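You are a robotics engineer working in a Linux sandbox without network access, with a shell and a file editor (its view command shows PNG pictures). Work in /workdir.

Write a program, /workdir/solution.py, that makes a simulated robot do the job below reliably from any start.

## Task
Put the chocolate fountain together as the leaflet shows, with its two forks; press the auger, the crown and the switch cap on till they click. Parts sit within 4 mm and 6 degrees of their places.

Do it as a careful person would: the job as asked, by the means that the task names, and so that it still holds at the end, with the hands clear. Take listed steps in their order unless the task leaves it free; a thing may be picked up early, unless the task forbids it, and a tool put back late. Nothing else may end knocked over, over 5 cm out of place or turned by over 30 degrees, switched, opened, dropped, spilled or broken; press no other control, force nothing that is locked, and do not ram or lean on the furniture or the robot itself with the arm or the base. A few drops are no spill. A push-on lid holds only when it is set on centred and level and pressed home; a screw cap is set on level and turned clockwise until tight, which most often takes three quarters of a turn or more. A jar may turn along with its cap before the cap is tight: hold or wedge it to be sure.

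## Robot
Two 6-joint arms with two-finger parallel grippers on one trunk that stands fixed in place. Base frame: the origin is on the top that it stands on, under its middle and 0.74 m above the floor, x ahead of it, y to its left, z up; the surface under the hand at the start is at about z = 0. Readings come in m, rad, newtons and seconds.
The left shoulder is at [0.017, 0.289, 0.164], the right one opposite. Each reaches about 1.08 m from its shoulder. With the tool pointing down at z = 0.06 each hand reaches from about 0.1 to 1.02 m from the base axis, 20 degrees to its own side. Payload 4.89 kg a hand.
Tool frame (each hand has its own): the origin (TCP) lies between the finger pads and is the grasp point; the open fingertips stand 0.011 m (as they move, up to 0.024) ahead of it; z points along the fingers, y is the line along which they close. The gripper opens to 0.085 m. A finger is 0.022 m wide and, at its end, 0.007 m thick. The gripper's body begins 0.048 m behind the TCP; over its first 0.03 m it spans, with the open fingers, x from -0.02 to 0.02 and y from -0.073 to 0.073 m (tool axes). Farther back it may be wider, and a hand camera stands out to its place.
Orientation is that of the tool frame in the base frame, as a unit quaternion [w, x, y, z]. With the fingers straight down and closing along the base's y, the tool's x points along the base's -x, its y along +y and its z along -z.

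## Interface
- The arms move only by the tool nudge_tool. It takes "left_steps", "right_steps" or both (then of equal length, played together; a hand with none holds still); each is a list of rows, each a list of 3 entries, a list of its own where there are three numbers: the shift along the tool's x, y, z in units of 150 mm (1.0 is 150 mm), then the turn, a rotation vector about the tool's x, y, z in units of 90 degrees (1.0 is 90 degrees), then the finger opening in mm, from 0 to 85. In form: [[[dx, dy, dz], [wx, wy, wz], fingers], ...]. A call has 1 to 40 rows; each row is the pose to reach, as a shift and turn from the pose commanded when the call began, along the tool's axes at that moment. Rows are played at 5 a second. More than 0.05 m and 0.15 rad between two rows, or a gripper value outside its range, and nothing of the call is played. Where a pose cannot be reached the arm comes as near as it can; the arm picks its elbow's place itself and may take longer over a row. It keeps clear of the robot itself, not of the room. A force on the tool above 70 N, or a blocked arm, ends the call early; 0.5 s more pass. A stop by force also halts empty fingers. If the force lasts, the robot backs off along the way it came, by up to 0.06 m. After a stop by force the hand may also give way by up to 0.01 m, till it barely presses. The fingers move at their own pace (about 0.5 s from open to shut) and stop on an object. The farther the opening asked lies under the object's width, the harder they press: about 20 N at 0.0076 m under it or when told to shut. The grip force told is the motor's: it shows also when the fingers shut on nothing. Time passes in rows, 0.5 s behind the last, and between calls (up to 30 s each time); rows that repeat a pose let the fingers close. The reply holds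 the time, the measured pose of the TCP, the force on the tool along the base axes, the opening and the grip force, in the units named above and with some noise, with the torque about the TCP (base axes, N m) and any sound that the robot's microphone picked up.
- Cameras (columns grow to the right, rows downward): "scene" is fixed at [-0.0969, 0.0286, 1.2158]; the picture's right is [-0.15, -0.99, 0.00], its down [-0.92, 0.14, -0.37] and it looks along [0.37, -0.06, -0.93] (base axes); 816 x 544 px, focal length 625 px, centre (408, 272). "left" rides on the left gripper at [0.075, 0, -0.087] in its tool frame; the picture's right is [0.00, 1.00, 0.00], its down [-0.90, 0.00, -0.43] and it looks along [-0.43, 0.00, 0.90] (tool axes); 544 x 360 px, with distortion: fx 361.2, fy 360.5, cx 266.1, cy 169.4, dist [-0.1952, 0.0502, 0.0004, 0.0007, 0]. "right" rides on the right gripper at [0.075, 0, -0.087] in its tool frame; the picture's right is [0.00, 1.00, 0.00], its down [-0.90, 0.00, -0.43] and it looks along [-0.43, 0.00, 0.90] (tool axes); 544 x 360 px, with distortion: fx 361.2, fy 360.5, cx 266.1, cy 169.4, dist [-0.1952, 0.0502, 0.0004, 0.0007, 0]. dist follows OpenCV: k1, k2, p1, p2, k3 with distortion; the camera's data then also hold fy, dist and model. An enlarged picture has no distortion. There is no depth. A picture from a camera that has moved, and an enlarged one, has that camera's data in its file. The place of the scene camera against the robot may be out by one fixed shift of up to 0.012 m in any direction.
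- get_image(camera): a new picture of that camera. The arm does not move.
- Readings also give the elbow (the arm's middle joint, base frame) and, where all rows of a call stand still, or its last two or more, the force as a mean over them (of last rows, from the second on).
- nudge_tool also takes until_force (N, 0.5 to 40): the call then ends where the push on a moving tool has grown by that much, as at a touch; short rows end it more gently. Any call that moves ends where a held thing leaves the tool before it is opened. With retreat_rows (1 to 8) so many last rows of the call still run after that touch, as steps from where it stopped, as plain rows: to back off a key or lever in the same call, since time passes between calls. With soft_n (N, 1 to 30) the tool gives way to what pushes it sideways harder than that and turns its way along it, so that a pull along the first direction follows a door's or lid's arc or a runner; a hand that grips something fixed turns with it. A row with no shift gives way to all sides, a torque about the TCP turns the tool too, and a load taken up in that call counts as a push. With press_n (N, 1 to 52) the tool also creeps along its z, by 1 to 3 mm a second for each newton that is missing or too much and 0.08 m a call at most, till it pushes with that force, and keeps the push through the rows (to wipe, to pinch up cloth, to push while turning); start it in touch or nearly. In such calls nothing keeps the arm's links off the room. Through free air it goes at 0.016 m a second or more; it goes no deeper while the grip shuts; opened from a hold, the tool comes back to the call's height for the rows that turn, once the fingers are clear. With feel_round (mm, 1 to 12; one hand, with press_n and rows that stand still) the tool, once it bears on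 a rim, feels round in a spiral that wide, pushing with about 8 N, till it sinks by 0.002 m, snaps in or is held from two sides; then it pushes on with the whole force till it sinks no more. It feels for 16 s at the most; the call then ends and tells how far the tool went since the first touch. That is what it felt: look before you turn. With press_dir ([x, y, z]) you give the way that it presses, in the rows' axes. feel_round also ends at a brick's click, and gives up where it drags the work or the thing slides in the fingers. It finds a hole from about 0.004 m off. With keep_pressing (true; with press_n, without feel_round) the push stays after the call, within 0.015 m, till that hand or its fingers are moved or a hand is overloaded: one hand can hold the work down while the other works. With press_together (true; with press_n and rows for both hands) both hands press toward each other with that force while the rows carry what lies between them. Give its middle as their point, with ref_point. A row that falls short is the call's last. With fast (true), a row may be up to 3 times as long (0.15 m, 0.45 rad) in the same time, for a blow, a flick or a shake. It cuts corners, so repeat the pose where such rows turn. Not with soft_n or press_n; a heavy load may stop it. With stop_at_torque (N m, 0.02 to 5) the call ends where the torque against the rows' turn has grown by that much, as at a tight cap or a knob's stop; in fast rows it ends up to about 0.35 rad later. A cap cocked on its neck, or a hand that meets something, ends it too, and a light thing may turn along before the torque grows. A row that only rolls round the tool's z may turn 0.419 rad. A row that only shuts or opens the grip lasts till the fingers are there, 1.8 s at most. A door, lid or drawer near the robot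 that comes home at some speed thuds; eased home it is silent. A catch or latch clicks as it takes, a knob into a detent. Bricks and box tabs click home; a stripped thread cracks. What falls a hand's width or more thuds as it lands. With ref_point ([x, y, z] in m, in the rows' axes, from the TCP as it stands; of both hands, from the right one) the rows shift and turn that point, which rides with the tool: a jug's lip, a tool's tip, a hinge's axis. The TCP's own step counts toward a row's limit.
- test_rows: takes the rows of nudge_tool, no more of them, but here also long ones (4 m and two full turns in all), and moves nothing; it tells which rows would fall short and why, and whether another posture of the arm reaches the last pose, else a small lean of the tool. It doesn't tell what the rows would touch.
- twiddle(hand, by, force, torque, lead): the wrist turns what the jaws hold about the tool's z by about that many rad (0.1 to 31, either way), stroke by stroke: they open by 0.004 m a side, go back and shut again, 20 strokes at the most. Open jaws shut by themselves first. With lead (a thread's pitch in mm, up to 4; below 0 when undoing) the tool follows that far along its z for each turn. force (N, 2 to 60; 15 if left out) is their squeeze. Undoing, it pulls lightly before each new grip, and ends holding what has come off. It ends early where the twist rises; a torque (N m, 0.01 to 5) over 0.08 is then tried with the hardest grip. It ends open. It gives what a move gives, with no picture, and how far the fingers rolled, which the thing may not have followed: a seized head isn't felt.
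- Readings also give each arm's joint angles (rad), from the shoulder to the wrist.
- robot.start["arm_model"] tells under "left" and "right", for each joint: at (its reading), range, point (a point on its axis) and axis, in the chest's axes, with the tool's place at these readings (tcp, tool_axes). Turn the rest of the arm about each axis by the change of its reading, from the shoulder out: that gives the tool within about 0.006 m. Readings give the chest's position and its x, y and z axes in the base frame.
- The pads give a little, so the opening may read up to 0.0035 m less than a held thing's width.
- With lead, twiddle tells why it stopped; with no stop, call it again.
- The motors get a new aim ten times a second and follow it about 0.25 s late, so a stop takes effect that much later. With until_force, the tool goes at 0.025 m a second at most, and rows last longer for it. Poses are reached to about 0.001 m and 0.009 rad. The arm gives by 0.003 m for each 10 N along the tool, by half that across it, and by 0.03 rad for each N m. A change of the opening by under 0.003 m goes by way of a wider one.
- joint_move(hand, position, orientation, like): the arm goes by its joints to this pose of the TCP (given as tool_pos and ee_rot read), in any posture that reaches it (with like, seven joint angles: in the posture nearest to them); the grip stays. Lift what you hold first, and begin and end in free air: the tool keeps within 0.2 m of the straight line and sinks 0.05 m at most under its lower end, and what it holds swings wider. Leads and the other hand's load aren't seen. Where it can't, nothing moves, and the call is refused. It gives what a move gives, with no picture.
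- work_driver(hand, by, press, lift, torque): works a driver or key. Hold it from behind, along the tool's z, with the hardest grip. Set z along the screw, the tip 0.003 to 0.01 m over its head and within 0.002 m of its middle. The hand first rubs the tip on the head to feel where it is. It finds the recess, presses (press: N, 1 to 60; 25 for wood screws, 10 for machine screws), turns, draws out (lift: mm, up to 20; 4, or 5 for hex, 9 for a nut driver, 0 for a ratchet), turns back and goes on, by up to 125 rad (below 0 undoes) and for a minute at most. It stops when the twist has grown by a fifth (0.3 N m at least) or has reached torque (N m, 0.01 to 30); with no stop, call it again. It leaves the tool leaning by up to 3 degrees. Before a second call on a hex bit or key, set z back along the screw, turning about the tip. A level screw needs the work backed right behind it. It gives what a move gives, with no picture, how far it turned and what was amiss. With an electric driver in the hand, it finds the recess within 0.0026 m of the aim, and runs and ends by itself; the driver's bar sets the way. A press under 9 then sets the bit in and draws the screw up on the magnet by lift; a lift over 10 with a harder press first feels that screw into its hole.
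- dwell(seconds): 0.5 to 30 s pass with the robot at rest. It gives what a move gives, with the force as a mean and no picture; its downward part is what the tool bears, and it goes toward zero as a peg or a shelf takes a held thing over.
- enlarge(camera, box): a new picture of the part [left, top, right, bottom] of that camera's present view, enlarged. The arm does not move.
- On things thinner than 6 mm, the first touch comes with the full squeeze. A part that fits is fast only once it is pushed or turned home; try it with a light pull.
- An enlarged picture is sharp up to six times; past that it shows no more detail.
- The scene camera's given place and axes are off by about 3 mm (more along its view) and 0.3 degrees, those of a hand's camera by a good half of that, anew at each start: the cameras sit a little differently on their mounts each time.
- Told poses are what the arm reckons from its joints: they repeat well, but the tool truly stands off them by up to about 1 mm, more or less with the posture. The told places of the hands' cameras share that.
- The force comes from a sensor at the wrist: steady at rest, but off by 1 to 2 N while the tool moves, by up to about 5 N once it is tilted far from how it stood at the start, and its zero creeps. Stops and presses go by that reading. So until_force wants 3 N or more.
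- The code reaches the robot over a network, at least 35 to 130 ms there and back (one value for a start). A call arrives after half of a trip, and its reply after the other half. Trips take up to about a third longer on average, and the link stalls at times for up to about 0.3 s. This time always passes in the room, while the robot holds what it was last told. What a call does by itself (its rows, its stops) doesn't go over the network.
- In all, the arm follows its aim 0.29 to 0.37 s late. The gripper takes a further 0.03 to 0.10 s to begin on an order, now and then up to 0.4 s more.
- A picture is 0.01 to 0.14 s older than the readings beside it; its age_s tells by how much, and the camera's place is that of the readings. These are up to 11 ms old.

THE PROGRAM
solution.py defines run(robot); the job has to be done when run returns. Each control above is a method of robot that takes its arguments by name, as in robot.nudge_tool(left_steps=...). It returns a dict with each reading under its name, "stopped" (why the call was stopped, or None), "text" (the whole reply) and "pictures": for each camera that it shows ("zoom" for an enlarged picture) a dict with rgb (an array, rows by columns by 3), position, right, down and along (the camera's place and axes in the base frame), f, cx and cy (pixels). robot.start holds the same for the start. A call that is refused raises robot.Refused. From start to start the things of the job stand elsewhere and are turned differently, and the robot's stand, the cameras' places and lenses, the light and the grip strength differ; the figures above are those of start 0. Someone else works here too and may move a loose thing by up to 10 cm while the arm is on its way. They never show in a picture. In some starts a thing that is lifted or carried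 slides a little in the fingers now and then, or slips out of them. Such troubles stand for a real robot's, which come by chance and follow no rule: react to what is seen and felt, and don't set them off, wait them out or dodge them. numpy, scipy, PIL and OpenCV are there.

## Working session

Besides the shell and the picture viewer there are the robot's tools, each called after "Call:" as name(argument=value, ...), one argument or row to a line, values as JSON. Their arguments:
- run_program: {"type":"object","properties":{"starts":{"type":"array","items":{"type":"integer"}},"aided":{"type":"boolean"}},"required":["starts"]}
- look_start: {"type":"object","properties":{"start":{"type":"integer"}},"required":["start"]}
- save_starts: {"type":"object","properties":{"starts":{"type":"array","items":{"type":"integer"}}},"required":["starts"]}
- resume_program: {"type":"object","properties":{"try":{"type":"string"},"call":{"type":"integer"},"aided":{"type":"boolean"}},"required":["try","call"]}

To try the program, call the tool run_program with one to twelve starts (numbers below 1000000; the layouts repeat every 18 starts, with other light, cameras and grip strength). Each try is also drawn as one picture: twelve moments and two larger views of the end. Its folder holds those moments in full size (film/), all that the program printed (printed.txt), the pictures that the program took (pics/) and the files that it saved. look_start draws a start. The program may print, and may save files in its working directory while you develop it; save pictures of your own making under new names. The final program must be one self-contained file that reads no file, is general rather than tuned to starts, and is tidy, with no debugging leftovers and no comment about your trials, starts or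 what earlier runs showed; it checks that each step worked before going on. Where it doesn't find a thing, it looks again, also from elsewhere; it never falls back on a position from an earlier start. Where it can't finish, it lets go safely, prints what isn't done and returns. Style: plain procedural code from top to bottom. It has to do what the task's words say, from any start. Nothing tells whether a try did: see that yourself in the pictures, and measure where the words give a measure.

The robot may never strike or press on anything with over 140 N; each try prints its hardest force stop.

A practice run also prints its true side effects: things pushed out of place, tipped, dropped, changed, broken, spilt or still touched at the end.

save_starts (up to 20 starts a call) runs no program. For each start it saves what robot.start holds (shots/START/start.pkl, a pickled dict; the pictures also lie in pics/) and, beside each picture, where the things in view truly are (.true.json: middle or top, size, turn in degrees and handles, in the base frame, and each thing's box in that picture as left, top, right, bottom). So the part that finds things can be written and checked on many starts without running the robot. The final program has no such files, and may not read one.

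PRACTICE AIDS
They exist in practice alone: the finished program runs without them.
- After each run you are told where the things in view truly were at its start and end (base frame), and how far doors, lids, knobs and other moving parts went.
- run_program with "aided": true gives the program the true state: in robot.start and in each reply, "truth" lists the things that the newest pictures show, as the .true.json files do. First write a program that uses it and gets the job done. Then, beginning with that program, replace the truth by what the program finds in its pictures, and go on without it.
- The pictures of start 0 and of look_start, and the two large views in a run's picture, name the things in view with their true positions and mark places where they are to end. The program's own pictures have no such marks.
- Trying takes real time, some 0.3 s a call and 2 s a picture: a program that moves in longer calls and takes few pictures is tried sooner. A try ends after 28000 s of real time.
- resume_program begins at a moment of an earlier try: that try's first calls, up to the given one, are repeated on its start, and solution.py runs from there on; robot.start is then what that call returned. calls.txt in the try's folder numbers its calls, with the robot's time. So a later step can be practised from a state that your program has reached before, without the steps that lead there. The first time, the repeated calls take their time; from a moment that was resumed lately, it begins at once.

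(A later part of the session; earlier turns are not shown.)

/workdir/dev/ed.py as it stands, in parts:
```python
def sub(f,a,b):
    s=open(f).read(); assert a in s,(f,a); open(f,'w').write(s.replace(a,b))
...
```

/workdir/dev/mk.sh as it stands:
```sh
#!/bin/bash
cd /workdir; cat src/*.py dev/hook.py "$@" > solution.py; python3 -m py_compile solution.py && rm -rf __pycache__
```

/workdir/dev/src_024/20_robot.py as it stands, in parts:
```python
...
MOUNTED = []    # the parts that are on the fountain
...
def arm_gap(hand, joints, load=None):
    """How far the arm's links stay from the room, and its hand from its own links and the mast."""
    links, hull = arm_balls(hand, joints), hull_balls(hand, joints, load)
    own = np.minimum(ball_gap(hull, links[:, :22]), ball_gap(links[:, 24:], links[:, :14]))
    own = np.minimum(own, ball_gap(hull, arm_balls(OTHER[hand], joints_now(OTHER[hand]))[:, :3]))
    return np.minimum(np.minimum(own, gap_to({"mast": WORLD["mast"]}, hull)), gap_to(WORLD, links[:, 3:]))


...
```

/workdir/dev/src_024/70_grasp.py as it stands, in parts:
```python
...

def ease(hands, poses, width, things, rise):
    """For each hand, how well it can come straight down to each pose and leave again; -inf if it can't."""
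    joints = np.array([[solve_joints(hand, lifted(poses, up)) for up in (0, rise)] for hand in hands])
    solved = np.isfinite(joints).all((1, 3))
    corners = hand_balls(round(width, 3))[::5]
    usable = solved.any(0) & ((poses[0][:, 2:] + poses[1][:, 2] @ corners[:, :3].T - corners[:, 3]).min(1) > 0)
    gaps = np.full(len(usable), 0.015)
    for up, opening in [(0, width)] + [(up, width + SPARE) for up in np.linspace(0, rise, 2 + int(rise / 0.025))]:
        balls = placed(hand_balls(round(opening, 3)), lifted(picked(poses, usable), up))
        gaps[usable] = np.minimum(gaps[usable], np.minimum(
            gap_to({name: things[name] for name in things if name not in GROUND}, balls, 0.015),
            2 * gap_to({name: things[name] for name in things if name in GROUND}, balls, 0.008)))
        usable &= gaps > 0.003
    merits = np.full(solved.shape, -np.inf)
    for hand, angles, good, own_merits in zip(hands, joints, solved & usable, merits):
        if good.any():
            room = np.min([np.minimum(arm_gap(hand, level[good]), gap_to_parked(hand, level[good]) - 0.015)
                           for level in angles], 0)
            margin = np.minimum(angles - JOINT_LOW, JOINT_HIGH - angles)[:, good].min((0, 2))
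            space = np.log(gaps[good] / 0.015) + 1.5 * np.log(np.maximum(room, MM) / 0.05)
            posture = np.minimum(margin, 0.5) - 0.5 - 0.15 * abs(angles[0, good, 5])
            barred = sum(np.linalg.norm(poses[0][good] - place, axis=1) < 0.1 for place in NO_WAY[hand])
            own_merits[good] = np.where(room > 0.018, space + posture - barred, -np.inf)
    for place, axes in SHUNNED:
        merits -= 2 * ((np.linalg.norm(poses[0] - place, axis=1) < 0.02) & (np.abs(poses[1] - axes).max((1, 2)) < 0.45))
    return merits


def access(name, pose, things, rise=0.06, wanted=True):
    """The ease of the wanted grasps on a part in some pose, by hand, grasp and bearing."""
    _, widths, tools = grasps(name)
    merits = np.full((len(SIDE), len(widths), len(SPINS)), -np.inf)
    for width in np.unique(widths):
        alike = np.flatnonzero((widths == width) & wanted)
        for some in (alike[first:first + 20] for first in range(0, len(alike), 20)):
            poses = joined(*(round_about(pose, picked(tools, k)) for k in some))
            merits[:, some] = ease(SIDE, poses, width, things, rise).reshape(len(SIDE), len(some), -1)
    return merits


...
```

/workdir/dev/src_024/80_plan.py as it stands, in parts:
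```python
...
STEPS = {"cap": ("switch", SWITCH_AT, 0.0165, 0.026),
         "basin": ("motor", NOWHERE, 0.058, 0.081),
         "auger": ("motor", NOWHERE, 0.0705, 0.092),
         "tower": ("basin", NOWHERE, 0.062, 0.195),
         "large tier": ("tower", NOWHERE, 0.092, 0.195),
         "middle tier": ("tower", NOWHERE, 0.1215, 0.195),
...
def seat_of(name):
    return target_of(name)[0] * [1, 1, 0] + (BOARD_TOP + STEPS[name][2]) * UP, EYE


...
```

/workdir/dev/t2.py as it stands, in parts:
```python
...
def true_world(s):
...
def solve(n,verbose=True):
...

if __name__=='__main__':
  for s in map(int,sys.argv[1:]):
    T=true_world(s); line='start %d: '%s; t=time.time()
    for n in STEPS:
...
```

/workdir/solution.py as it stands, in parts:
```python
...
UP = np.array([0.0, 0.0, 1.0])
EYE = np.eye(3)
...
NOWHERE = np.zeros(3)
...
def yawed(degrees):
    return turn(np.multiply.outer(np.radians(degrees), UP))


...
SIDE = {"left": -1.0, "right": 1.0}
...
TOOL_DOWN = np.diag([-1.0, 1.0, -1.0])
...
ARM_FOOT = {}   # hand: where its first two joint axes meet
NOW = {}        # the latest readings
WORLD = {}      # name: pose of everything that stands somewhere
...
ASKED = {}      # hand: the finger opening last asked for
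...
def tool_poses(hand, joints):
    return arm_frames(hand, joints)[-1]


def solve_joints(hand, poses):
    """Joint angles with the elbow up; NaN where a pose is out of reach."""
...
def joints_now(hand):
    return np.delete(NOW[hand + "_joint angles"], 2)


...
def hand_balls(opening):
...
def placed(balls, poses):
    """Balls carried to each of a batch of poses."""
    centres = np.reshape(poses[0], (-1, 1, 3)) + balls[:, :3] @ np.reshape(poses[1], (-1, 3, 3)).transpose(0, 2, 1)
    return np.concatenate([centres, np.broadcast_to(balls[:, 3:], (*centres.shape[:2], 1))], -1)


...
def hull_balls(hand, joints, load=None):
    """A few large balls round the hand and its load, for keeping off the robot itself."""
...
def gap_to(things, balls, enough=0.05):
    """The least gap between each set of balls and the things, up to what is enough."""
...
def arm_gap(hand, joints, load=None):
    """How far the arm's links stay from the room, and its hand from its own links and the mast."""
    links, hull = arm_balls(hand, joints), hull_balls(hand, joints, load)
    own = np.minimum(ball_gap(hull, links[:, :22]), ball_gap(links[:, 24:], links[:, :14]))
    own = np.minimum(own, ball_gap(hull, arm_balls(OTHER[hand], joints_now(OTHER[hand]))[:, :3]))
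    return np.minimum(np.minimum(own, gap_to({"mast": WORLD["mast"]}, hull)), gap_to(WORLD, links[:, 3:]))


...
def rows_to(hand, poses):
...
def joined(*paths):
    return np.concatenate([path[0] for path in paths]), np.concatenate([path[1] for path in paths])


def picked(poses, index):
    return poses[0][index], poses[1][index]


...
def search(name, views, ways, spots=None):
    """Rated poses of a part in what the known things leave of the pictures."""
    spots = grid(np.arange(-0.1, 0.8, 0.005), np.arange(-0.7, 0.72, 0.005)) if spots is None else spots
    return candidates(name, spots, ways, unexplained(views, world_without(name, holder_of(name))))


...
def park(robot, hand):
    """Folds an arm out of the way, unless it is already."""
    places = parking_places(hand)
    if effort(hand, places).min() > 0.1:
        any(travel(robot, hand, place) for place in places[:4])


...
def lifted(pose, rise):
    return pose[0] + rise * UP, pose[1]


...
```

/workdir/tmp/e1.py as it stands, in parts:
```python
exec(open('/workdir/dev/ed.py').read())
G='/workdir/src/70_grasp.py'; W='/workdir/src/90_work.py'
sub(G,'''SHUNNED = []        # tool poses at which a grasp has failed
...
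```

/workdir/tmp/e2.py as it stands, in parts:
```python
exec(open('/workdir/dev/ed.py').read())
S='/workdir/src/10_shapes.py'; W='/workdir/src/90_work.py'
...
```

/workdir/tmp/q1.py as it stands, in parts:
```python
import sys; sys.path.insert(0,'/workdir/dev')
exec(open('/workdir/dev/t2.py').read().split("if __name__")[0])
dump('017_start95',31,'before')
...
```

```bash
cd /workdir && cat > dev/probe.py <<'E'

def run(robot):
    NOW.update(robot.start)
    for hand in SIDE:
        ARM_FOOT[hand] = np.array(robot.start["arm_model"][hand]["point"][0]) + robot.start["chest position"] * UP
        ASKED[hand] = 0.062
    WORLD.update({"table": (NOWHERE, EYE), "mast": (NOWHERE, EYE), "back wall": (0.69 * EYE[0], EYE), "side wall": (0.54 * EYE[1], EYE)})
    import re
    for hand in SIDE: park(robot, hand)
    for hand in SIDE:
        for y in (0.0165, 0.06 * -SIDE[hand]):
          for z in (0.03, 0.09):
            for spin in (0, 45, 90, 150, 220, 270):
                A = yawed(spin) @ TOOL_DOWN
                xs = np.arange(0.2, 0.07, -0.004)
                far = (np.array([0.24, y, z]), A)
                J = solve_joints(hand, (np.c_[xs, y + 0 * xs, z + 0 * xs], np.broadcast_to(A, (len(xs), 3, 3))))
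                if not np.isfinite(J[0]).all(): continue
                way = tool_poses(hand, np.linspace(joints_now(hand), solve_joints(hand, lifted(far, 0.2))[0], 6)[1:])
                poses = joined(way, picked(far, None), (np.c_[xs, y + 0 * xs, z + 0 * xs], np.broadcast_to(A, (len(xs), 3, 3))))
                try: t = robot.test_rows(**{hand + "_steps": rows_to(hand, poses)})["text"]
                except robot.Refused as e: print('refused', e); continue
                m = re.search(r'rows? (\d+)', t)
                if 'fall short' in t and m:
                    k = max(int(m[1]) - 7, 0)
                    print(hand, y, z, spin, 'row', m[1], 'x %.3f' % xs[k], 'hull %.1f' % (1000 * gap_to({'mast': WORLD['mast']}, hull_balls(hand, J[k:k+1]))[0]),
                          'fine %.1f' % (1000 * gap_to({'mast': WORLD['mast']}, placed(hand_balls(0.062), tool_poses(hand, J[k:k+1])))[0]), 'arm %.1f' % (1000 * arm_gap(hand, J[k:k+1])[0]), t[:130].replace('\n', ' ') if spin == 0 else '')
                else: print(hand, y, z, spin, t[:100])
E
cat src/*.py dev/probe.py > solution.py
```

```text
(no output)
```

Call:
run_program(
  starts=[0],
  aided=true,
)

```text
start 0: the program ran to its end; ended at 14 s after 50 calls; force stops 0; side effects: none; picture: runs/025_start0/film.png
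truly, at the start (base frame, m): fountain basin middle [0.246, 0.383, 0.032], turned 72.0 degrees; fountain tower middle [0.451, 0.316, 0.08], turned -111.0 degrees; large tier middle [0.138, -0.181, 0.03], turned -101.0 degrees; middle tier middle [0.419, 0.172, 0.031], turned -87.0 degrees; small tier middle [0.304, -0.35, 0.026], turned 58.0 degrees; dipping fork middle [0.329, -0.23, 0.075], turned -90.0 degrees; dipping fork middle [0.379, -0.29, 0.075], turned -90.0 degrees; auger middle [0.418, -0.205, 0.078], turned -90.0 degrees; fountain crown middle [0.15, 0.016, 0.027], turned -169.0 degrees; switch cap middle [0.307, -0.176, 0.024], turned -10.0 degrees; fountain leaflet middle [0.597, 0.048, 0.133], turned -89.0 degrees; fountain base middle [0.283, 0.04, 0.056], turned -90.0 degrees; walnut board middle [0.303, 0.04, 0.033], turned -90.0 degrees
truly, at the end (base frame, m): fountain basin middle [0.246, 0.383, 0.032], turned 72.0 degrees; fountain tower middle [0.451, 0.316, 0.08], turned -111.0 degrees; large tier middle [0.138, -0.181, 0.03], turned -101.0 degrees; middle tier middle [0.419, 0.172, 0.031], turned -87.0 degrees; small tier middle [0.304, -0.35, 0.026], turned 58.0 degrees; dipping fork middle [0.329, -0.23, 0.075], turned -90.0 degrees; dipping fork middle [0.379, -0.29, 0.075], turned -90.0 degrees; auger middle [0.418, -0.205, 0.078], turned -90.0 degrees; fountain crown middle [0.15, 0.016, 0.027], turned -169.0 degrees; switch cap middle [0.307, -0.176, 0.024], turned -10.0 degrees
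 every row is in reach
left 0.0165 0.03 270 row 33 x 0.096 hull -43.5 fine -21.3 arm -43.5 
left 0.0165 0.09 0 row 35 x 0.088 hull -17.2 fine -15.2 arm -17.2 left hand would fall short: row 35, 36, 37, 38, 39 (row 35: the arm would meet the robot's body; short by 0.005 m and 0.0 rad; no 
left 0.0165 0.09 45 every row is in reach
left 0.0165 0.09 90 row 39 x 0.072 hull -25.3 fine -19.2 arm -25.3 
left 0.0165 0.09 150 every row is in reach
left 0.0165 0.09 220 every row is in reach
left 0.0165 0.09 270 row 39 x 0.072 hull -25.3 fine -19.2 arm -25.3 
left 0.06 0.03 0 every row is in reach
left 0.06 0.03 45 row 36 x 0.084 hull -24.0 fine -19.0 arm -24.0 
left 0.06 0.03 90 every row is in reach
left 0.06 0.03 150 row 39 x 0.072 hull -43.3 fine -21.3 arm -43.3 
left 0.06 0.03 220 every row is in reach
left 0.06 0.03 270 every row is in reach
left 0.06 0.09 0 every row is in reach
left 0.06 0.09 45 every row is in reach
left 0.06 0.09 90 every row is in reach
left 0.06 0.09 150 every row is in reach
left 0.06 0.09 220 every row is in reach
left 0.06 0.09 270 every row is in reach
right 0.0165 0.03 0 row 32 x 0.100 hull -24.0 fine -19.0 arm -24.0 right hand would fall short: row 32, 33, 34, 35, 36, 37, 38, 39 (row 32: the arm would meet the robot's body; short by 0.007 m and
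right 0.0165 0.03 45 every row is in reach
right 0.0165 0.03 90 row 33 x 0.096 hull -43.5 fine -21.3 arm -43.5 
right 0.0165 0.03 150 row 38 x 0.076 hull -33.2 fine -29.0 arm -33.2 
right 0.0165 0.03 220 every row is in reach
right 0.0165 0.03 270 row 34 x 0.092 hull -43.5 fine -23.5 arm -43.5 
right 0.0165 0.09 0 row 35 x 0.088 hull -17.2 fine -15.2 arm -17.2 right hand would fall short: row 35, 36, 37, 38, 39 (row 35: the arm would meet the robot's body; short by 0.005 m and 0.0 rad; no
right 0.0165 0.09 45 every row is in reach
right 0.0165 0.09 90 row 39 x 0.072 hull -25.3 fine -19.2 arm -25.3 
right 0.0165 0.09 150 every row is in reach
right 0.0165 0.09 220 every row is in reach
right 0.0165 0.09 270 row 39 x 0.072 hull -25.3 fine -19.2 arm -25.3 
right -0.06 0.03 0 every row is in reach
right -0.06 0.03 45 row 38 x 0.076 hull -35.4 fine -21.3 arm -35.4 
right -0.06 0.03 90 every row is in reach
right -0.06 0.03 150 every row is in reach
right -0.06 0.03 270 every row is in reach
right -0.06 0.09 0 every row is in reach
right -0.06 0.09 45 every row is in reach
right -0.06 0.09 90 every row is in reach
right -0.06 0.09 150 every row is in reach
right -0.06 0.09 270 every row is in reach
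```

```bash
cd /workdir && export OMP_NUM_THREADS=1 OPENBLAS_NUM_THREADS=1 && cat > tmp/e.py <<'E'
exec(open('/workdir/dev/ed.py').read())
f='/workdir/src/20_robot.py'
sub(f,'''    return np.minimum(np.minimum(own, gap_to({"mast": WORLD["mast"]}, hull)), gap_to(WORLD, links[:, 3:]))
''','''    return np.min([own, gap_to({"mast": WORLD["mast"]}, hull) + 0.008, gap_to(WORLD, links[:, 3:])], 0)
''')
E
python3 tmp/e.py; python3 dev/sum.py 024 | cut -c1-240 | sed -n '60,140p'; (timeout 560 python3 dev/mc.py moved:crown:0:40 moved:cap:0:30 > tmp/mc1.txt 2>&1 &); timeout 560 python3 dev/mc.py moved:small_tier:0:30 moved:middle_tier:0:30 moved:large_tier:0:30 > tmp/mc2.txt 2>&1; cat tmp/mc1.txt tmp/mc2.txt
```

```text
 426  755  empty_hand  EMPTY left 
 435  766  find_base_again #82 [332.2  39.   15. ] t0.0 base q0.61 d[0.1 0.2 0. ] (5s)
 446  785  look_round #83 crown ['0.75 [482.1 -57.5  26.5] t0.0', '0.42 [485.2 -55.   36. ] t149.4', '0.41 [485.4 -54.7  36.1] t145.8', '0.39 [484.7 -54.7  35.7] t149.1'] (3s)
 523  923 cpu 164 s
--- 024_start132
  93  185   bear_down  20N left -1.6 at [ 0.2 -0.1] F [-0.3 -0.2  1.2] stop ['heard: snap'] 
 157  285    test_rows left hand would fall short: row 18, 19, 20, 21, 22 (row 18: the arm would meet the robot's body; short by 0.017 m and 0.052 rad; no clear posture reaches the last pose from here; it does 
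 158  285    test_rows left hand would fall short: row 19, 20, 21, 22, 23, 24 (row 19: the arm would meet the robot's body; short by 0.012 m and 0.052 rad; no clear posture reaches the last pose from here; it d
 159  285    test_rows left hand would fall short: row 19, 20, 21, 22, 23, 24 (row 19: the arm would meet the robot's body; short by 0.011 m and 0.052 rad; no clear posture reaches the last pose from here; it d
 159  285   travel  FAILED left None 
 165  297  examine #25 left tower True mid [641.2 210.3  20.3] t95.0: r0.52 q0.69 t95, r0.52 q0.69 t95, r0.52 q0.69 t95, r0.19 q0.27 t86, r0.17 q0.25 t97, r0.18 q0.32 t96, r0.51 q0.71 t95, r0.51 q0.71 t95, r0.5
 165  297  next_plan #26 tower: tower left 0.1 tilt -100 goal [328.1 219.7  41. ] t95.0 (7s)
 180  336   bear_down  4N left 8.6 at [ 0.2 -0.3] F [-0.7  0.   0.7] stop ['heard: snap'] 
 184  344  set_down  True [328.1 219.7  41. ] t95.0 
 196  362  examine #30 left tower True mid [393.2 222.4  35.3] t95.0: r0.50 q0.67 t95, r0.50 q0.67 t95, r0.50 q0.67 t95, r0.20 q0.24 t99, r0.19 q0.29 t95, r0.20 q0.28 t94, r0.55 q0.69 t95, r0.55 q0.69 t95, r0.5
 207  388  seat_seen #35 seat [333.  -59.2  77. ] t0.0 off [0. 0. 0.] basin q0.00 d[0. 0. 0.] | basin q0.00 d[0. 0. 0.] 
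 213  402    > {'until_force': 6} [322.5 -50.3 141. ] F [-4.2  1.3  1.2] o39.2 stopped in row 34 (left hand): the force on the tool changed by as much as was asked; the commanded pose now lies on the row's line
 213  410  insert  True off [-0.4  0.1 -0.3]  pokes 1
 384  718 cpu 128 s
--- 024_start133
 173  319    > {'until_force': 6} [331.6  39.3 178.3] F [0.1 1.1 0.7] o34.7 stopped in row 35 (right hand): the force on the tool changed by as much as was asked; the commanded pose now lies on the row's line, 
 338  636 cpu 103 s
--- 024_start134
  82  166  take #6 cap False open 37.7/26.0 F0 cap q0.60 d[0.1 0.  0.7] | cap q0.44 d[-0.2  0.1 -0.3] | cap q0.11 d[1.4 0.  0. ] 
  94  185  examine #7 right cap False mid [174.2 -65.1   8.5] t0.0: r0.01 q0.14 t5 
 103  194  look_round #8 cap ['0.66 [147.  -19.4   7.9] t0.0', '0.49 [148.  -19.9  10.2] t45.2', '0.48 [147.  -18.8  10.1] t31.3', '0.48 [146.9 -19.3   7.9] t180.0'] 
 210  382    > {'until_force': 6} [333.4  -8.3 178.4] F [ 0.8 -0.3  0.2] o34.8 stopped in row 33 (right hand): the force on the tool changed by as much as was asked; the commanded pose now lies on the row's lin
 311  569  seat_seen #63 seat [333.6  -8.8 199.5] t0.0 off [0.1 0.5 0. ] tower q0.32 d[0.1 0.5 0.1] | tower q0.00 d[0. 0. 0.] 
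 348  634  seen_seated #71 green fork False green fork q0.79 d[1.1 0.9 0.1] 
 402  726 cpu 128 s
--- 024_start135
 175  351    > {'until_force': 6} [331.8  38.3 178.2] F [0.4 0.2 0.6] o34.9 stopped in row 34 (right hand): the force on the tool changed by as much as was asked; the commanded pose now lies on the row's line, 
 273  548  examine #53 left crown True mid [167.6 -15.   21.2] t75.0: r0.39 q0.69 t74, r0.39 q0.69 t74, r0.16 q0.22 t74, r0.21 q0.30 t148, r0.16 q0.26 t118, r0.14 q0.27 t76, r0.41 q0.66 t74, r0.41 q0.66 t74, r0
 273  548  next_plan #54 crown: crown left -1.2 tilt -80 goal [ 244.2 -291.7   33.2] t75.0 (25s)
 288  609   bear_down  4N left 7.3 at [0.3 0.2] F [-0.2  1.4  0.5] stop [] 
 292  618  set_down  True [ 244.2 -291.7   33.2] t75.0 
 306  641  examine #58 right crown True mid [ 258.9 -293.1   36.2] t75.0: r0.46 q0.74 t75, r0.46 q0.74 t75, r0.14 q0.22 t29, r0.20 q0.32 t117, r0.17 q0.32 t122, r0.18 q0.24 t74, r0.42 q0.76 t74, r0.42 q0.76 t74
 322  674  insert  True off [ 0.4  0.2 -0.2]  pokes 1
 381  784 cpu 151 s
--- 024_start136
 155  294  examine #25 left tower True mid [648.  316.9  20.3] t95.0: r0.27 q0.29 t86, r0.50 q0.49 t94, r0.25 q0.24 t86, r0.16 q0.19 t91, r0.26 q0.23 t88, r0.27 q0.29 t86, r0.49 q0.57 t95, r0.49 q0.57 t95, r0.2
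 155  294  next_plan #26 tower: tower left -0.1 tilt -100 goal [245.7 317.9  41. ] t95.0 (8s)
 170  328   bear_down  4N left 8.4 at [0.8 0. ] F [-0.3  1.3 -0.1] stop ['heard: snap'] 
 174  336  set_down  True [245.7 317.9  41. ] t95.0 
 186  351  examine #30 left tower True mid [311.1 320.6  35.3] t95.0: r0.45 q0.61 t95, r0.45 q0.61 t95, r0.17 q0.22 t94, r0.16 q0.20 t90, r0.10 q0.13 t97, r0.18 q0.21 t94, r0.54 q0.65 t95, r0.54 q0.65 t95, r0.5
 203  394    > {'until_force': 6} [336.6  50.  147.4] F [ 2.8 -2.2 -0.5] o39.2 stopped in row 34 (left hand): the force on the tool changed by as much as was asked; the commanded pose now lies on the row's line
 203  402  insert  True off [ 0.1 -0.1  0.2]  pokes 1
 373  720 cpu 131 s
--- 024_start137
 172  327    > {'until_force': 6} [332.8 -59.5 178.2] F [-0.7  0.3  1. ] o34.4 stopped in row 35 (right hand): the force on the tool changed by as much as was asked; the commanded pose now lies on the row's lin
 343  644 cpu 111 s
--- 024_start138
  79  173  examine #4 left cap True mid [532.1 193.5  13. ] t90.0: r0.44 q0.68 t93, r0.44 q0.68 t93, r0.45 q0.75 t87, r0.38 q0.52 t45, r0.29 q0.32 t58, r0.44 q0.68 t93, r0.44 q0.75 t88, r0.45 q0.69 t93, r0.44 q
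  79  173  next_plan #5 cap: cap right -1.6 tilt 90 goal [496.1 243.2  28. ] t90.0 (18s)
  88  214   check_grip #6 True grip [-9.4  1.  21.5] ty84.7 tx-0.0 cap q0.73 d[-0.2 -1.  -0. ] | cap q0.85 d[ 0.3 -0.6  0. ] 
  92  224   check_grip #8 True grip [-8.2 -0.3 21.7] ty87.4 tx0.0 cap q0.69 d[ 0.5 -0.9 -1.6] | cap q0.86 d[ 0.1 -0.4  0.1] | cap q0.91 d[ 0.2 -0.5  0.1] best cap q0.82 d[ 0.4 -1.2  1.3] 
  96  233   bear_down  4N left 4.4 at [ 0. -0.] F [0.6 0.9 0.7] stop [] 
 100  241  set_down  True [496.1 243.2  28. ] t90.0 
 114  261  examine #9 right cap True mid [488.9 236.2  28. ] t90.0: r0.57 q0.81 t87, r0.57 q0.81 t87, r0.48 q0.62 t94, r0.37 q0.37 t65, r0.31 q0.36 t24, r0.47 q0.61 t94, r0.55 q0.78 t88, r0.55 q0.77 t88, r0.49 
 114  261  next_plan #10 cap: cap right -1.2 tilt 60 goal None 
 213  440    > {'until_force': 6} [332.5 -60.  178. ] F [0.8 0.  0.5] o34.8 stopped in row 34 (right hand): the force on the tool changed by as much as was asked; the commanded pose now lies on the row's line, 
 299  617  seen_seated #57 small tier True small tier q0.35 d[0.2 0.1 0.2] 
 382  763 cpu 141 s
--- 024_start139
  70  148  next_plan #5 cap: auger right -0.3 tilt 0 goal [ 113.2 -159.3    0. ] t0.0 (9s)
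  76  167  next_plan #7 cap: auger right -0.3 tilt 0 goal [ 113.2 -159.3    0. ] t0.0 (10s)
  91  203   bear_down  4N left 8.6 at [-0.4  0.5] F [-0.4  0.1  1.3] stop [] 
  93  206  set_down  True [ 113.2 -159.3    0. ] t0.0 
 120  258  insert  True off [-0.2  0.  -1. ]  pokes 1
 196  396    > {'until_force': 6} [334.  -60.1 178.5] F [-0.1  0.   0.7] o34.8 stopped in row 34 (right hand): the force on the tool changed by as much as was asked; the commanded pose now lies on the row's lin
 363  708 cpu 140 s
== moved crown failed 0 of 40 45s
== moved cap failed 0 of 30 22s
== moved small tier failed 0 of 30 31s
== moved middle tier failed 0 of 30 39s
== moved large tier failed 0 of 30 31s
```

```bash
cd /workdir && sed -n '/take #6/,/===== cap/p' runs/024_start134/log.txt | cut -c1-250; sed -n '/===== crown/,$p' runs/024_start134/log.txt | cut -c1-250; echo; sed -n '/===== middle tier/,/===== crown/p' runs/024_start129/log.txt | cut -c1-230
```

```text
  82  166  take #6 cap False open 37.7/26.0 F0 cap q0.60 d[0.1 0.  0.7] | cap q0.44 d[-0.2  0.1 -0.3] | cap q0.11 d[1.4 0.  0. ] 
  94  185  examine #7 right cap False mid [174.2 -65.1   8.5] t0.0: r0.01 q0.14 t5 
 103  194  look_round #8 cap ['0.66 [147.  -19.4   7.9] t0.0', '0.49 [148.  -19.9  10.2] t45.2', '0.48 [147.  -18.8  10.1] t31.3', '0.48 [146.9 -19.3   7.9] t180.0'] 
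 109  204  examine #9 right cap True mid [146.9 -19.4   8.5] t0.0: r0.58 q0.88 t0, r0.58 q0.88 t0, r0.45 q0.69 t180, r0.48 q0.59 t51, r0.44 q0.47 t66 
 109  204  next_plan #10 cap: cap right 0.2 tilt 40 goal None 
 116  219   check_grip #11 True grip [-12.8   1.   27.6] ty40.1 tx-0.0 cap q0.81 d[-0.4  0.9 -0. ] | cap q0.90 d[-0.   0.3  0. ] 
 117  221  take #12 cap True open 25.5/26.0 F29 cap q0.92 d[-0.3  0.2  0. ] | cap q0.81 d[-0.4  0.9 -0. ] | cap q0.90 d[-0.   0.3  0. ] 
 120  225  check_grip #13 True grip [-13.8   1.1  28.9] ty40.1 tx-0.0 cap q0.87 d[-0.1  0.1 -1.6] | cap q0.80 d[-0.1  0.1 -0.5] | cap q0.82 d[-0.   0.1  0.2] best cap q0.88 d[0.6 0.2 0.3] 
 120  225  seat_seen #14 seat [333.3  96.9  31.5] t0.0 off [-0.1  0.5  0. ] switch q0.78 d[-0.1  0.5 -0.1] | switch q0.00 d[0. 0. 0.] 
 125  233   bear_down  4N left -0.7 at [0.2 0.2] F [2.9 0.3 0.5] stop [] 
 126  234   bear_down  10N left -1.9 at [-0.1  0.1] F [ 3.3  1.6 -3.2] stop ['heard: snap'] 
 126  234  insert  True off [ 0.   0.1 -1.9] 
 129  238  seen_seated #15 cap True cap q0.94 d[ 0.4 -0.2 -0.3] 
 129  238 put_on  ===== cap True (15s)
 308  565  take #61 crown True open 50.3/50.0 F29 crown q0.83 d[-0.5 -0.3  0. ] | crown q0.79 d[-0.7  0.2 -0. ] | crown q0.79 d[-0.   0.1  0. ] 
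 311  569  check_grip #62 True grip [-3.6  0.8 35.9] ty9.2 tx0.1 crown q0.72 d[ 0.1  0.3 -0.1] | crown q0.70 d[ 0.2  0.1 -0. ] | crown q0.63 d[-0.1  0.  -0.1] best crown q0.72 d[0.3 0.4 2.5] 
 311  569  seat_seen #63 seat [333.6  -8.8 199.5] t0.0 off [0.1 0.5 0. ] tower q0.32 d[0.1 0.5 0.1] | tower q0.00 d[0. 0. 0.] 
 316  579   bear_down  4N left -0.2 at [-0.2  0.1] F [ 0.4  0.5 -1.7] stop ['heard: snap'] 
 316  579  insert  True off [-0.1  0.2 -0.2] 
 319  582  seen_seated #64 crown True crown q0.83 d[-0.2 -0.5 -0.4] 
 319  582 put_on  ===== crown True (7s)
 329  599  examine #65 left green fork True mid [ 379.9 -278.8   74.7] t1.8: r0.65 q0.75 t2, r0.65 q0.73 t2, r0.65 q0.75 t2, r0.65 q0.74 t2 
 329  599  next_plan #66 green fork: green fork left 3.4 tilt -0 goal None 
 336  613   check_grip #67 True grip [ -1.   -0.1 119.3] ty0.5 tx0.5 green fork q0.70 d[ 0.3 -0.5  0. ] | green fork q0.72 d[-0.6  0.7 -0. ] 
 337  616  take #68 green fork True open 11.8/12.0 F29 green fork q0.65 d[ 0.7 -0.6  0. ] | green fork q0.70 d[ 0.3 -0.5  0. ] | green fork q0.72 d[-0.6  0.7 -0. ] 
 340  619  check_grip #69 True grip [ -1.    0.5 119.6] ty0.5 tx0.2 green fork q0.78 d[ 0.4  0.4 -0.2] | green fork q0.77 d[-0.2  0.8 -0.2] | green fork q0.77 d[-0.1  0.8 -0.2] best green fork q0.78 d[ 0.4  0.4 -0.2] 
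 340  619  seat_seen #70 seat [ 309.8 -117.4   28. ] t0.0 off [ 0.1 -0.3  0. ] sleeve q0.69 d[ 0.1 -0.3 -0. ] | sleeve q0.69 d[ 0.1 -0.  -0. ] 
 345  631   bear_down  4N left 0.3 at [ 0.3 -0.1] F [0.1 0.5 1.1] stop [] 
 345  631  insert  True off [ 1.  -0.5  0.4] 
 348  634  seen_seated #71 green fork False green fork q0.79 d[1.1 0.9 0.1] 
 354  644  examine #72 left green fork True mid [ 307.6 -117.4   89.6] t5.5: r0.49 q0.76 t5 
 354  644  next_plan #73 green fork: green fork left 2.9 tilt 0 goal None 
 361  654   check_grip #74 True grip [ -0.8  -0.2 119.6] ty0.7 tx0.1 green fork q0.79 d[ 0.3  0.2 -0.1] | green fork q0.81 d[ 1.6 -0.   0.1] 
 362  657  take #75 green fork True open 11.8/12.0 F29 green fork q0.68 d[-0.2  0.   0. ] | green fork q0.79 d[ 0.3  0.2 -0.1] | green fork q0.81 d[ 1.6 -0.   0.1] 
 365  659  check_grip #76 True grip [ -1.8  -0.4 119.6] ty1.1 tx0.2 green fork q0.85 d[-1.   0.2 -0. ] | green fork q0.85 d[ 0.2  0.2 -0.1] | green fork q0.85 d[ 0.3  0.1 -0.1] best green fork q0.85 d[-1.   0.2 -0. ] 
 365  659  seat_seen #77 seat [ 309.  -117.6   28. ] t0.0 off [-0.7 -0.5  0. ] sleeve q0.75 d[-0.7 -0.5 -0. ] | sleeve q0.75 d[-0.1 -0.1 -0.1] 
 370  671   bear_down  4N left 1.8 at [0.2 0.3] F [-0.1  0.4  1.1] stop [] 
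 370  671  insert  True off [-0.3  0.5  1.8] 
 373  674  seen_seated #78 green fork True green fork q0.75 d[ 0.8  0.4 -0.1] 
 373  674 put_on  ===== green fork True (14s)
 381  691  examine #79 right yellow fork True mid [ 429.5 -338.8   74.7] t2.1: r0.56 q0.79 t2, r0.56 q0.79 t2, r0.55 q0.80 t2, r0.10 q0.25 t1 
 381  691  next_plan #80 yellow fork: yellow fork right 3.3 tilt 0 goal None 
 388  700   check_grip #81 True grip [  1.6   0.  120.1] ty-0.3 tx0.5 yellow fork q0.80 d[-0.9 -0.3 -0. ] | yellow fork q0.75 d[-0.6  0.  -0. ] 
 389  703  take #82 yellow fork True open 11.8/12.0 F29 yellow fork q0.76 d[0.4 0.4 0. ] | yellow fork q0.80 d[-0.9 -0.3 -0. ] | yellow fork q0.75 d[-0.6  0.  -0. ] 
 392  707  check_grip #83 True grip [  0.9   0.3 120.3] ty0.1 tx0.4 yellow fork q0.79 d[ 0.6  0.4 -0.2] | yellow fork q0.78 d[-0.2 -0.2 -0.1] | yellow fork q0.70 d[-0.4 -0.3 -0.1] best yellow fork q0.80 d[-1.9 -0.1 -0.2] 
 392  707  seat_seen #84 seat [ 357.9 -116.9   28. ] t0.0 off [0.1 0.1 0. ] sleeve q0.74 d[0.1 0.1 0. ] | sleeve q0.74 d[-0.  0.  0.] 
 397  719   bear_down  4N left 1.0 at [-0.3  0.4] F [-0.1  0.2  1.2] stop [] 
 397  719  insert  True off [-0.1  1.2  1. ] 
 400  722  seen_seated #85 yellow fork True yellow fork q0.75 d[0.3 0.  0. ] 
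 400  722 put_on  ===== yellow fork True (6s)
 402  726 cpu 128 s
 319  582 put_on  ===== crown True (7s)
 329  599  examine #65 left green fork True mid [ 379.9 -278.8   74.7] t1.8: r0.65 q0.75 t2, r0.65 q0.73 t2, r0.65 q0.75 t2, r0.65 q0.74 t2 
 329  599  next_plan #66 green fork: green fork left 3.4 tilt -0 goal None 
 336  613   check_grip #67 True grip [ -1.   -0.1 119.3] ty0.5 tx0.5 green fork q0.70 d[ 0.3 -0.5  0. ] | green fork q0.72 d[-0.6  0.7 -0. ] 
 337  616  take #68 green fork True open 11.8/12.0 F29 green fork q0.65 d[ 0.7 -0.6  0. ] | green fork q0.70 d[ 0.3 -0.5  0. ] | green fork q0.72 d[-0.6  0.7 -0. ] 
 340  619  check_grip #69 True grip [ -1.    0.5 119.6] ty0.5 tx0.2 green fork q0.78 d[ 0.4  0.4 -0.2] | green fork q0.77 d[-0.2  0.8 -0.2] | green fork q0.77 d[-0.1  0.8 -0.2] best green fork q0.78 d[ 0.4  0.4 -0.2] 
 340  619  seat_seen #70 seat [ 309.8 -117.4   28. ] t0.0 off [ 0.1 -0.3  0. ] sleeve q0.69 d[ 0.1 -0.3 -0. ] | sleeve q0.69 d[ 0.1 -0.  -0. ] 
 345  631   bear_down  4N left 0.3 at [ 0.3 -0.1] F [0.1 0.5 1.1] stop [] 
 345  631  insert  True off [ 1.  -0.5  0.4] 
 348  634  seen_seated #71 green fork False green fork q0.79 d[1.1 0.9 0.1] 
 354  644  examine #72 left green fork True mid [ 307.6 -117.4   89.6] t5.5: r0.49 q0.76 t5 
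 354  644  next_plan #73 green fork: green fork left 2.9 tilt 0 goal None 
 361  654   check_grip #74 True grip [ -0.8  -0.2 119.6] ty0.7 tx0.1 green fork q0.79 d[ 0.3  0.2 -0.1] | green fork q0.81 d[ 1.6 -0.   0.1] 
 362  657  take #75 green fork True open 11.8/12.0 F29 green fork q0.68 d[-0.2  0.   0. ] | green fork q0.79 d[ 0.3  0.2 -0.1] | green fork q0.81 d[ 1.6 -0.   0.1] 
 365  659  check_grip #76 True grip [ -1.8  -0.4 119.6] ty1.1 tx0.2 green fork q0.85 d[-1.   0.2 -0. ] | green fork q0.85 d[ 0.2  0.2 -0.1] | green fork q0.85 d[ 0.3  0.1 -0.1] best green fork q0.85 d[-1.   0.2 -0. ] 
 365  659  seat_seen #77 seat [ 309.  -117.6   28. ] t0.0 off [-0.7 -0.5  0. ] sleeve q0.75 d[-0.7 -0.5 -0. ] | sleeve q0.75 d[-0.1 -0.1 -0.1] 
 370  671   bear_down  4N left 1.8 at [0.2 0.3] F [-0.1  0.4  1.1] stop [] 
 370  671  insert  True off [-0.3  0.5  1.8] 
 373  674  seen_seated #78 green fork True green fork q0.75 d[ 0.8  0.4 -0.1] 
 373  674 put_on  ===== green fork True (14s)
 381  691  examine #79 right yellow fork True mid [ 429.5 -338.8   74.7] t2.1: r0.56 q0.79 t2, r0.56 q0.79 t2, r0.55 q0.80 t2, r0.10 q0.25 t1 
 381  691  next_plan #80 yellow fork: yellow fork right 3.3 tilt 0 goal None 
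 388  700   check_grip #81 True grip [  1.6   0.  120.1] ty-0.3 tx0.5 yellow fork q0.80 d[-0.9 -0.3 -0. ] | yellow fork q0.75 d[-0.6  0.  -0. ] 
 389  703  take #82 yellow fork True open 11.8/12.0 F29 yellow fork q0.76 d[0.4 0.4 0. ] | yellow fork q0.80 d[-0.9 -0.3 -0. ] | yellow fork q0.75 d[-0.6  0.  -0. ] 
 392  707  check_grip #83 True grip [  0.9   0.3 120.3] ty0.1 tx0.4 yellow fork q0.79 d[ 0.6  0.4 -0.2] | yellow fork q0.78 d[-0.2 -0.2 -0.1] | yellow fork q0.70 d[-0.4 -0.3 -0.1] best yellow fork q0.80 d[-1.9 -0.1 -0.2] 
 392  707  seat_seen #84 seat [ 357.9 -116.9   28. ] t0.0 off [0.1 0.1 0. ] sleeve q0.74 d[0.1 0.1 0. ] | sleeve q0.74 d[-0.  0.  0.] 
 397  719   bear_down  4N left 1.0 at [-0.3  0.4] F [-0.1  0.2  1.2] stop [] 
 397  719  insert  True off [-0.1  1.2  1. ] 
 400  722  seen_seated #85 yellow fork True yellow fork q0.75 d[0.3 0.  0. ] 
 400  722 put_on  ===== yellow fork True (6s)
 402  726 cpu 128 s

 273  518 put_on  ===== middle tier True (6s)
 281  530  examine #55 right small tier True mid [ 512.4 -333.5   25.1] t13.8: r0.68 q0.78 t14, r0.68 q0.78 t14, r0.68 q0.78 t14, r0.68 q0.78 t14, r0.21 q0.19 t121 
 281  530  next_plan #56 small tier: small tier right 0.8 tilt 20 goal None 
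 288  543   check_grip #57 True grip [-9.1 -0.5 43.8] ty20.3 tx-0.1 small tier q0.76 d[-0.2 -0.4 -0. ] | small tier q0.76 d[-0.2 -0.   0. ] 
 289  545  take #58 small tier True open 38.4/38.4 F36 small tier q0.74 d[0.1 0.4 0. ] | small tier q0.76 d[-0.2 -0.4 -0. ] | small tier q0.76 d[-0.2 -0.   0. ] 
 291  545    > {} [ 534.8 -344.   221.7] F [ 0.1 -0.2  0. ] o26.1 stopped in row 8 (right hand): the held thing left the tool; the commanded pose is now the measured one
 291  548   travel  FAILED right stopped in row 8 (right hand): the held thing left the tool; the commanded pose is now the measured one 
 291  548  carry #59 FAILED 
 293  551  empty_hand  EMPTY right 
 304  564  find_base_again #60 [332.3  39.2  15. ] t0.0 base q0.62 d[-0.6  0.4  0. ] (5s)
 315  585  look_round #61 small tier ['0.63 [ 511.5 -330.8   24.1] t14.1', '0.51 [ 510.4 -331.1   28.4] t11.8', '0.26 [ 512.2 -329.    15.1] t154.6', '0.24 [ 511.2 -330.8   16. ] t159.3'] 
 321  595  examine #62 right small tier True mid [ 511.8 -329.9   25.8] t14.0: r0.65 q0.75 t14, r0.65 q0.75 t14, r0.65 q0.75 t14, r0.65 q0.75 t14, r0.22 q0.21 t118 
 321  595  next_plan #63 small tier: small tier right 0.8 tilt 20 goal None 
 328  606   check_grip #64 True grip [-8.1 -0.5 43.4] ty20.4 tx0.1 small tier q0.78 d[-0.1 -0.5 -0. ] | small tier q0.76 d[-0.1 -0.1  0. ] 
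 329  608  take #65 small tier True open 38.7/38.4 F37 small tier q0.77 d[-0.5 -0.3  0. ] | small tier q0.78 d[-0.1 -0.5 -0. ] | small tier q0.76 d[-0.1 -0.1  0. ] 
 331  608    > {} [ 532.5 -339.1  235.5] F [-0.6  0.6 -0.8] o26.4 stopped in row 8 (right hand): the held thing left the tool; the commanded pose is now the measured one
 331  610   travel  FAILED right stopped in row 8 (right hand): the held thing left the tool; the commanded pose is now the measured one 
 331  610  carry #66 FAILED 
 333  614  empty_hand  EMPTY right 
 344  626  find_base_again #67 [332.2  39.1  15. ] t0.0 base q0.63 d[-0.3  0.2  0. ] (5s)
 374  664  survey #68  
 374  664  find_parts  green fork [378, -232, 75] t0 0.53; yellow fork [428, -292, 75] t0 0.59; crown [481, -62, 26] t0 0.63 
 383  677  look_round #69 small tier ['0.63 [ 515.8 -328.2   23.7] t14.2', '0.61 [ 515.4 -328.2   25.2] t14.8', '0.27 [ 516.2 -325.9   14.4] t158.7', '0.24 [ 514.3 -328.    16.2] t158.9'] 
 389  687  examine #70 right small tier True mid [ 516.1 -327.5   25.6] t13.9: r0.65 q0.75 t14, r0.65 q0.75 t14, r0.65 q0.75 t14, r0.65 q0.75 t14, r0.65 q0.75 t14 
 389  687  next_plan #71 small tier: small tier right 0.8 tilt 30 goal None 
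 396  699   check_grip #72 True grip [-17.6  -0.3  41.3] ty29.5 tx-0.0 small tier q0.82 d[-0.4 -0.1  0. ] | small tier q0.80 d[0.1 0.1 0. ] 
 397  701  take #73 small tier True open 38.7/38.4 F37 small tier q0.80 d[-0.4  0.   0. ] | small tier q0.82 d[-0.4 -0.1  0. ] | small tier q0.80 d[0.1 0.1 0. ] 
 400  707  check_grip #74 True grip [-17.5  -0.8  41.2] ty29.8 tx0.0 small tier q0.58 d[-0.1 -0.5  0.1] | small tier q0.59 d[-0.2  0.  -0. ] | small tier q0.57 d[-0.2 -0.1 -0.1] best small tier q0.61 d[-1.4 -0.5 -2.2] 
 400  707  seat_seen #75 seat [332.4  38.8 165. ] t0.0 off [ 0.1 -0.3  0. ] tower q0.51 d[ 0.1 -0.3  0.4] | tower q0.51 d[-0.1 -0.   0.4] 
 405  720   bear_down  4N left 1.1 at [0.6 0.5] F [-0.8  0.   0.2] stop [] 
 405  720  insert  True off [0.5 0.4 1.2] 
 408  724  seen_seated #76 small tier True small tier q0.40 d[-0.1 -0.3  0.1] 
 408  724 put_on  ===== small tier True (31s)
 416  737  examine #77 left crown True mid [482.2 -59.9  26.5] t0.0: r0.72 q0.81 t0, r0.72 q0.81 t0, r0.40 q0.27 t145, r0.38 q0.23 t142, r0.38 q0.23 t141 
 416  737  next_plan #78 crown: crown left 1.5 tilt 0 goal None 
 423  750   check_grip #79 True grip [ 0.1 -0.9 36.9] ty-0.3 tx0.1 crown q0.75 d[-1.  -0.3 -0. ] | crown q0.76 d[-0.1 -0.1  0. ] 
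 424  752  take #80 crown True open 38.4/50.0 F0 crown q0.78 d[ 0.  -0.1  0. ] | crown q0.75 d[-1.  -0.3 -0. ] | crown q0.76 d[-0.1 -0.1  0. ] 
 424  752  carry #81 FAILED 
 426  755  empty_hand  EMPTY left 
 435  766  find_base_again #82 [332.2  39.   15. ] t0.0 base q0.61 d[0.1 0.2 0. ] (5s)
 446  785  look_round #83 crown ['0.75 [482.1 -57.5  26.5] t0.0', '0.42 [485.2 -55.   36. ] t149.4', '0.41 [485.4 -54.7  36.1] t145.8', '0.39 [484.7 -54.7  35.7] t149.1'] (3s)
 452  795  examine #84 left crown True mid [482.5 -57.7  26.5] t0.0: r0.76 q0.81 t0, r0.76 q0.81 t0, r0.44 q0.25 t147, r0.40 q0.27 t144, r0.39 q0.27 t144 
 452  795  next_plan #85 crown: crown left 1.5 tilt 0 goal None 
 459  808   check_grip #86 True grip [ 0.9 -0.9 37.2] ty-0.5 tx-0.1 crown q0.76 d[-0.7 -0.6 -0. ] | crown q0.77 d[-0.  -0.1  0. ] 
 460  810  take #87 crown True open 49.5/50.0 F36 crown q0.80 d[-0.   0.1  0. ] | crown q0.76 d[-0.7 -0.6 -0. ] | crown q0.77 d[-0.  -0.1  0. ] 
 463  815  check_grip #88 True grip [ 0.9 -0.5 37.6] ty-0.5 tx-0.2 crown q0.76 d[ 0.3  0.4 -0.4] | crown q0.76 d[-0.1  0.2  0.2] | crown q0.45 d[0.1 0.3 0.2] best crown q0.76 d[0.4 0.3 2.4] 
 463  815  seat_seen #89 seat [332.8  39.1 199.5] t0.0 off [0.6 0.1 0. ] tower q0.60 d[0.6 0.1 0.2] | tower q0.40 d[0.2 0.  0. ] 
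 468  824   bear_down  4N left -0.9 at [0.4 0.1] F [-0.5  0.   0.8] stop ['heard: snap'] 
 468  824  insert  True off [ 0.5 -0.2 -0.9] 
 471  828  seen_seated #90 crown True crown q0.76 d[-0.4  0.3 -0.4] 
 471  828 put_on  ===== crown True (19s)
```

```bash
cd /workdir && export OMP_NUM_THREADS=1 OPENBLAS_NUM_THREADS=1 && cat > dev/margin.py <<'E'
exec(open('/workdir/dev/t2.py').read().split("if __name__")[0])
src=open('/workdir/src/70_grasp.py').read()
a=src.index('def ease('); b=src.index('def access(')
G,R=float(sys.argv[1]),float(sys.argv[2])
exec(src[a:b].replace('gaps > 0.003','gaps > %f'%G).replace('room > 0.018','room > %f'%R))
for s in map(int,sys.argv[3:]):
    T=true_world(s); line='start %d: '%s; t=time.time()
    for n in STEPS:
        o,ok=solve(n)
        m=[float(x) for x in __import__('re').findall(r' [lr] (-?[\d.]+) ',o)]
        if not ok or min(m)<0.3 or '->' in o: line+=o+' | '
        if not ok: WORLD[n]=seat_of(n); MOUNTED.append(n)
    print(line,'%.0fs'%(time.time()-t),flush=True)
E
(timeout 570 python3 dev/margin.py 0.005 0.024 0 1 2 3 4 5 6 7 8 > tmp/m1.txt 2>&1 &) ; timeout 570 python3 dev/margin.py 0.005 0.024 9 10 11 12 13 14 15 16 17 > tmp/m2.txt 2>&1; sleep 20; cat tmp/m1.txt tmp/m2.txt
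```

```text
start 0: large tier NONE(9s) | middle tier NONE(6s) | small tier NONE(15s) | cron l -0.3 t0 |  45s
start 1: large tier NONE(18s) | middle tier NONE(7s) | small tier NONE(11s) |  47s
start 2: large tier NONE(11s) | middle tier NONE(5s) | small tier NONE(9s) |  35s
start 3: large tier NONE(10s) | middle tier NONE(5s) | small tier NONE(11s) |  35s
start 4: towr l -0.5 t-100(6s) ->[313, 370] l95; towr l 1.0 t-40 | large tier NONE(8s) | middle tier NONE(5s) | small tier NONE(6s) |  32s
start 5: towr l -1.4 t120(25s) ->[223, -180] l95; towr r 0.5 t60 | large tier NONE(2s) | middle tier NONE(3s) | small tier NONE(10s) |  51s
start 6: towr l 0.2 t-100(8s) ->[413, 220] l95; towr l 1.0 t-30 | large tier NONE(9s) | middle tier NONE(5s) | small tier NONE(7s) |  39s
start 7: large tier NONE(9s) | middle tier NONE(5s) | small tier NONE(6s) |  27s
start 8: large tier NONE(8s) | middle tier NONE(4s) | small tier NONE(10s) |  29s
start 9: large tier NONE(9s) | middle tier NONE(5s) | small tier NONE(8s) | cron l -1.0 t70 |  32s
start 10: towr l -0.1 t-100(6s) ->[293, 300] l95; towr l 1.3 t-40 | large tier NONE(9s) | middle tier NONE(5s) | small tier NONE(9s) |  37s
start 11: large tier NONE(7s) | middle tier NONE(9s) | small tier NONE(14s) |  38s
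start 12: capp r -1.6 t90(14s) ->[493, 240] l90; capp r -1.2 t60 | large tier NONE(7s) | middle tier NONE(5s) | small tier NONE(8s) |  41s
start 13: augr r -0.2 t0(11s) ->[113, -160] l0; capp l 0.8 t0 | large tier NONE(10s) | middle tier NONE(6s) | small tier NONE(11s) |  44s
start 14: large tier NONE(6s) | middle tier NONE(5s) | small tier NONE(10s) | cron l -0.6 t60 |  29s
start 15: capp r -4.0 t-120(9s) ->[473, 0] l90; capp r -1.7 t90(40s) ->[353, 240] l90; capp r -1.4 t60(31s) | large tier NONE(8s) | middle tier NONE(6s) | small tier NONE(8s) |  109s
start 16: large tier NONE(7s) | middle tier NONE(6s) | small tier NONE(8s) |  26s
start 17: large tier NONE(5s) | middle tier NONE(5s) | small tier NONE(9s) |  25s
```

```bash
cd /workdir && export OMP_NUM_THREADS=1 OPENBLAS_NUM_THREADS=1 && grep -n 'hull) + 0.008' src/20_robot.py; (timeout 570 python3 dev/margin.py 0.0036 0.026 0 1 2 3 4 5 6 7 8 > tmp/m1.txt 2>&1 &) ; timeout 570 python3 dev/margin.py 0.0036 0.026 9 10 11 12 13 14 15 16 17 > tmp/m2.txt 2>&1; sleep 15; cat tmp/m1.txt tmp/m2.txt
```

```text
210:    return np.min([own, gap_to({"mast": WORLD["mast"]}, hull) + 0.008, gap_to(WORLD, links[:, 3:])], 0)
start 0: cron r -0.3 t0 |  17s
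start 1:  12s
start 2:  12s
start 3:  11s
start 4: towr l -0.5 t-100(10s) ->[313, 370] l95; towr l 1.0 t-40(6s) |  26s
start 5: towr l -1.4 t120(34s) ->[223, -180] l95; towr r 0.5 t60 | larr r -0.2 t40 |  47s
start 6: towr l 0.2 t-100(6s) ->[413, 220] l95; towr l 1.0 t-30 |  18s
start 7:  11s
start 8:  10s
start 9: cron l -1.0 t70 |  15s
start 10: towr l -0.1 t-100(6s) ->[293, 300] l95; towr l 1.3 t-40 |  18s
start 11:  11s
start 12: capp r -1.6 t90(22s) ->[493, 240] l90; capp r -1.2 t60 |  32s
start 13: augr r -0.1 t0(11s) ->[113, -160] l0; capp l 0.8 t0 |  22s
start 14: cron l -0.6 t60 |  13s
start 15: capp r -3.8 t130(12s) ->[473, 0] l90; capp r -1.6 t60(40s) |  62s
start 16:  10s
start 17:  11s
```

```bash
cd /workdir && dev/mk.sh && rm -rf dev/src_024 && cp -r src dev/src_026 && rm -rf runs/01[0-5]_*/pics runs/02[123]_*/pics
```

```text
(no output)
```

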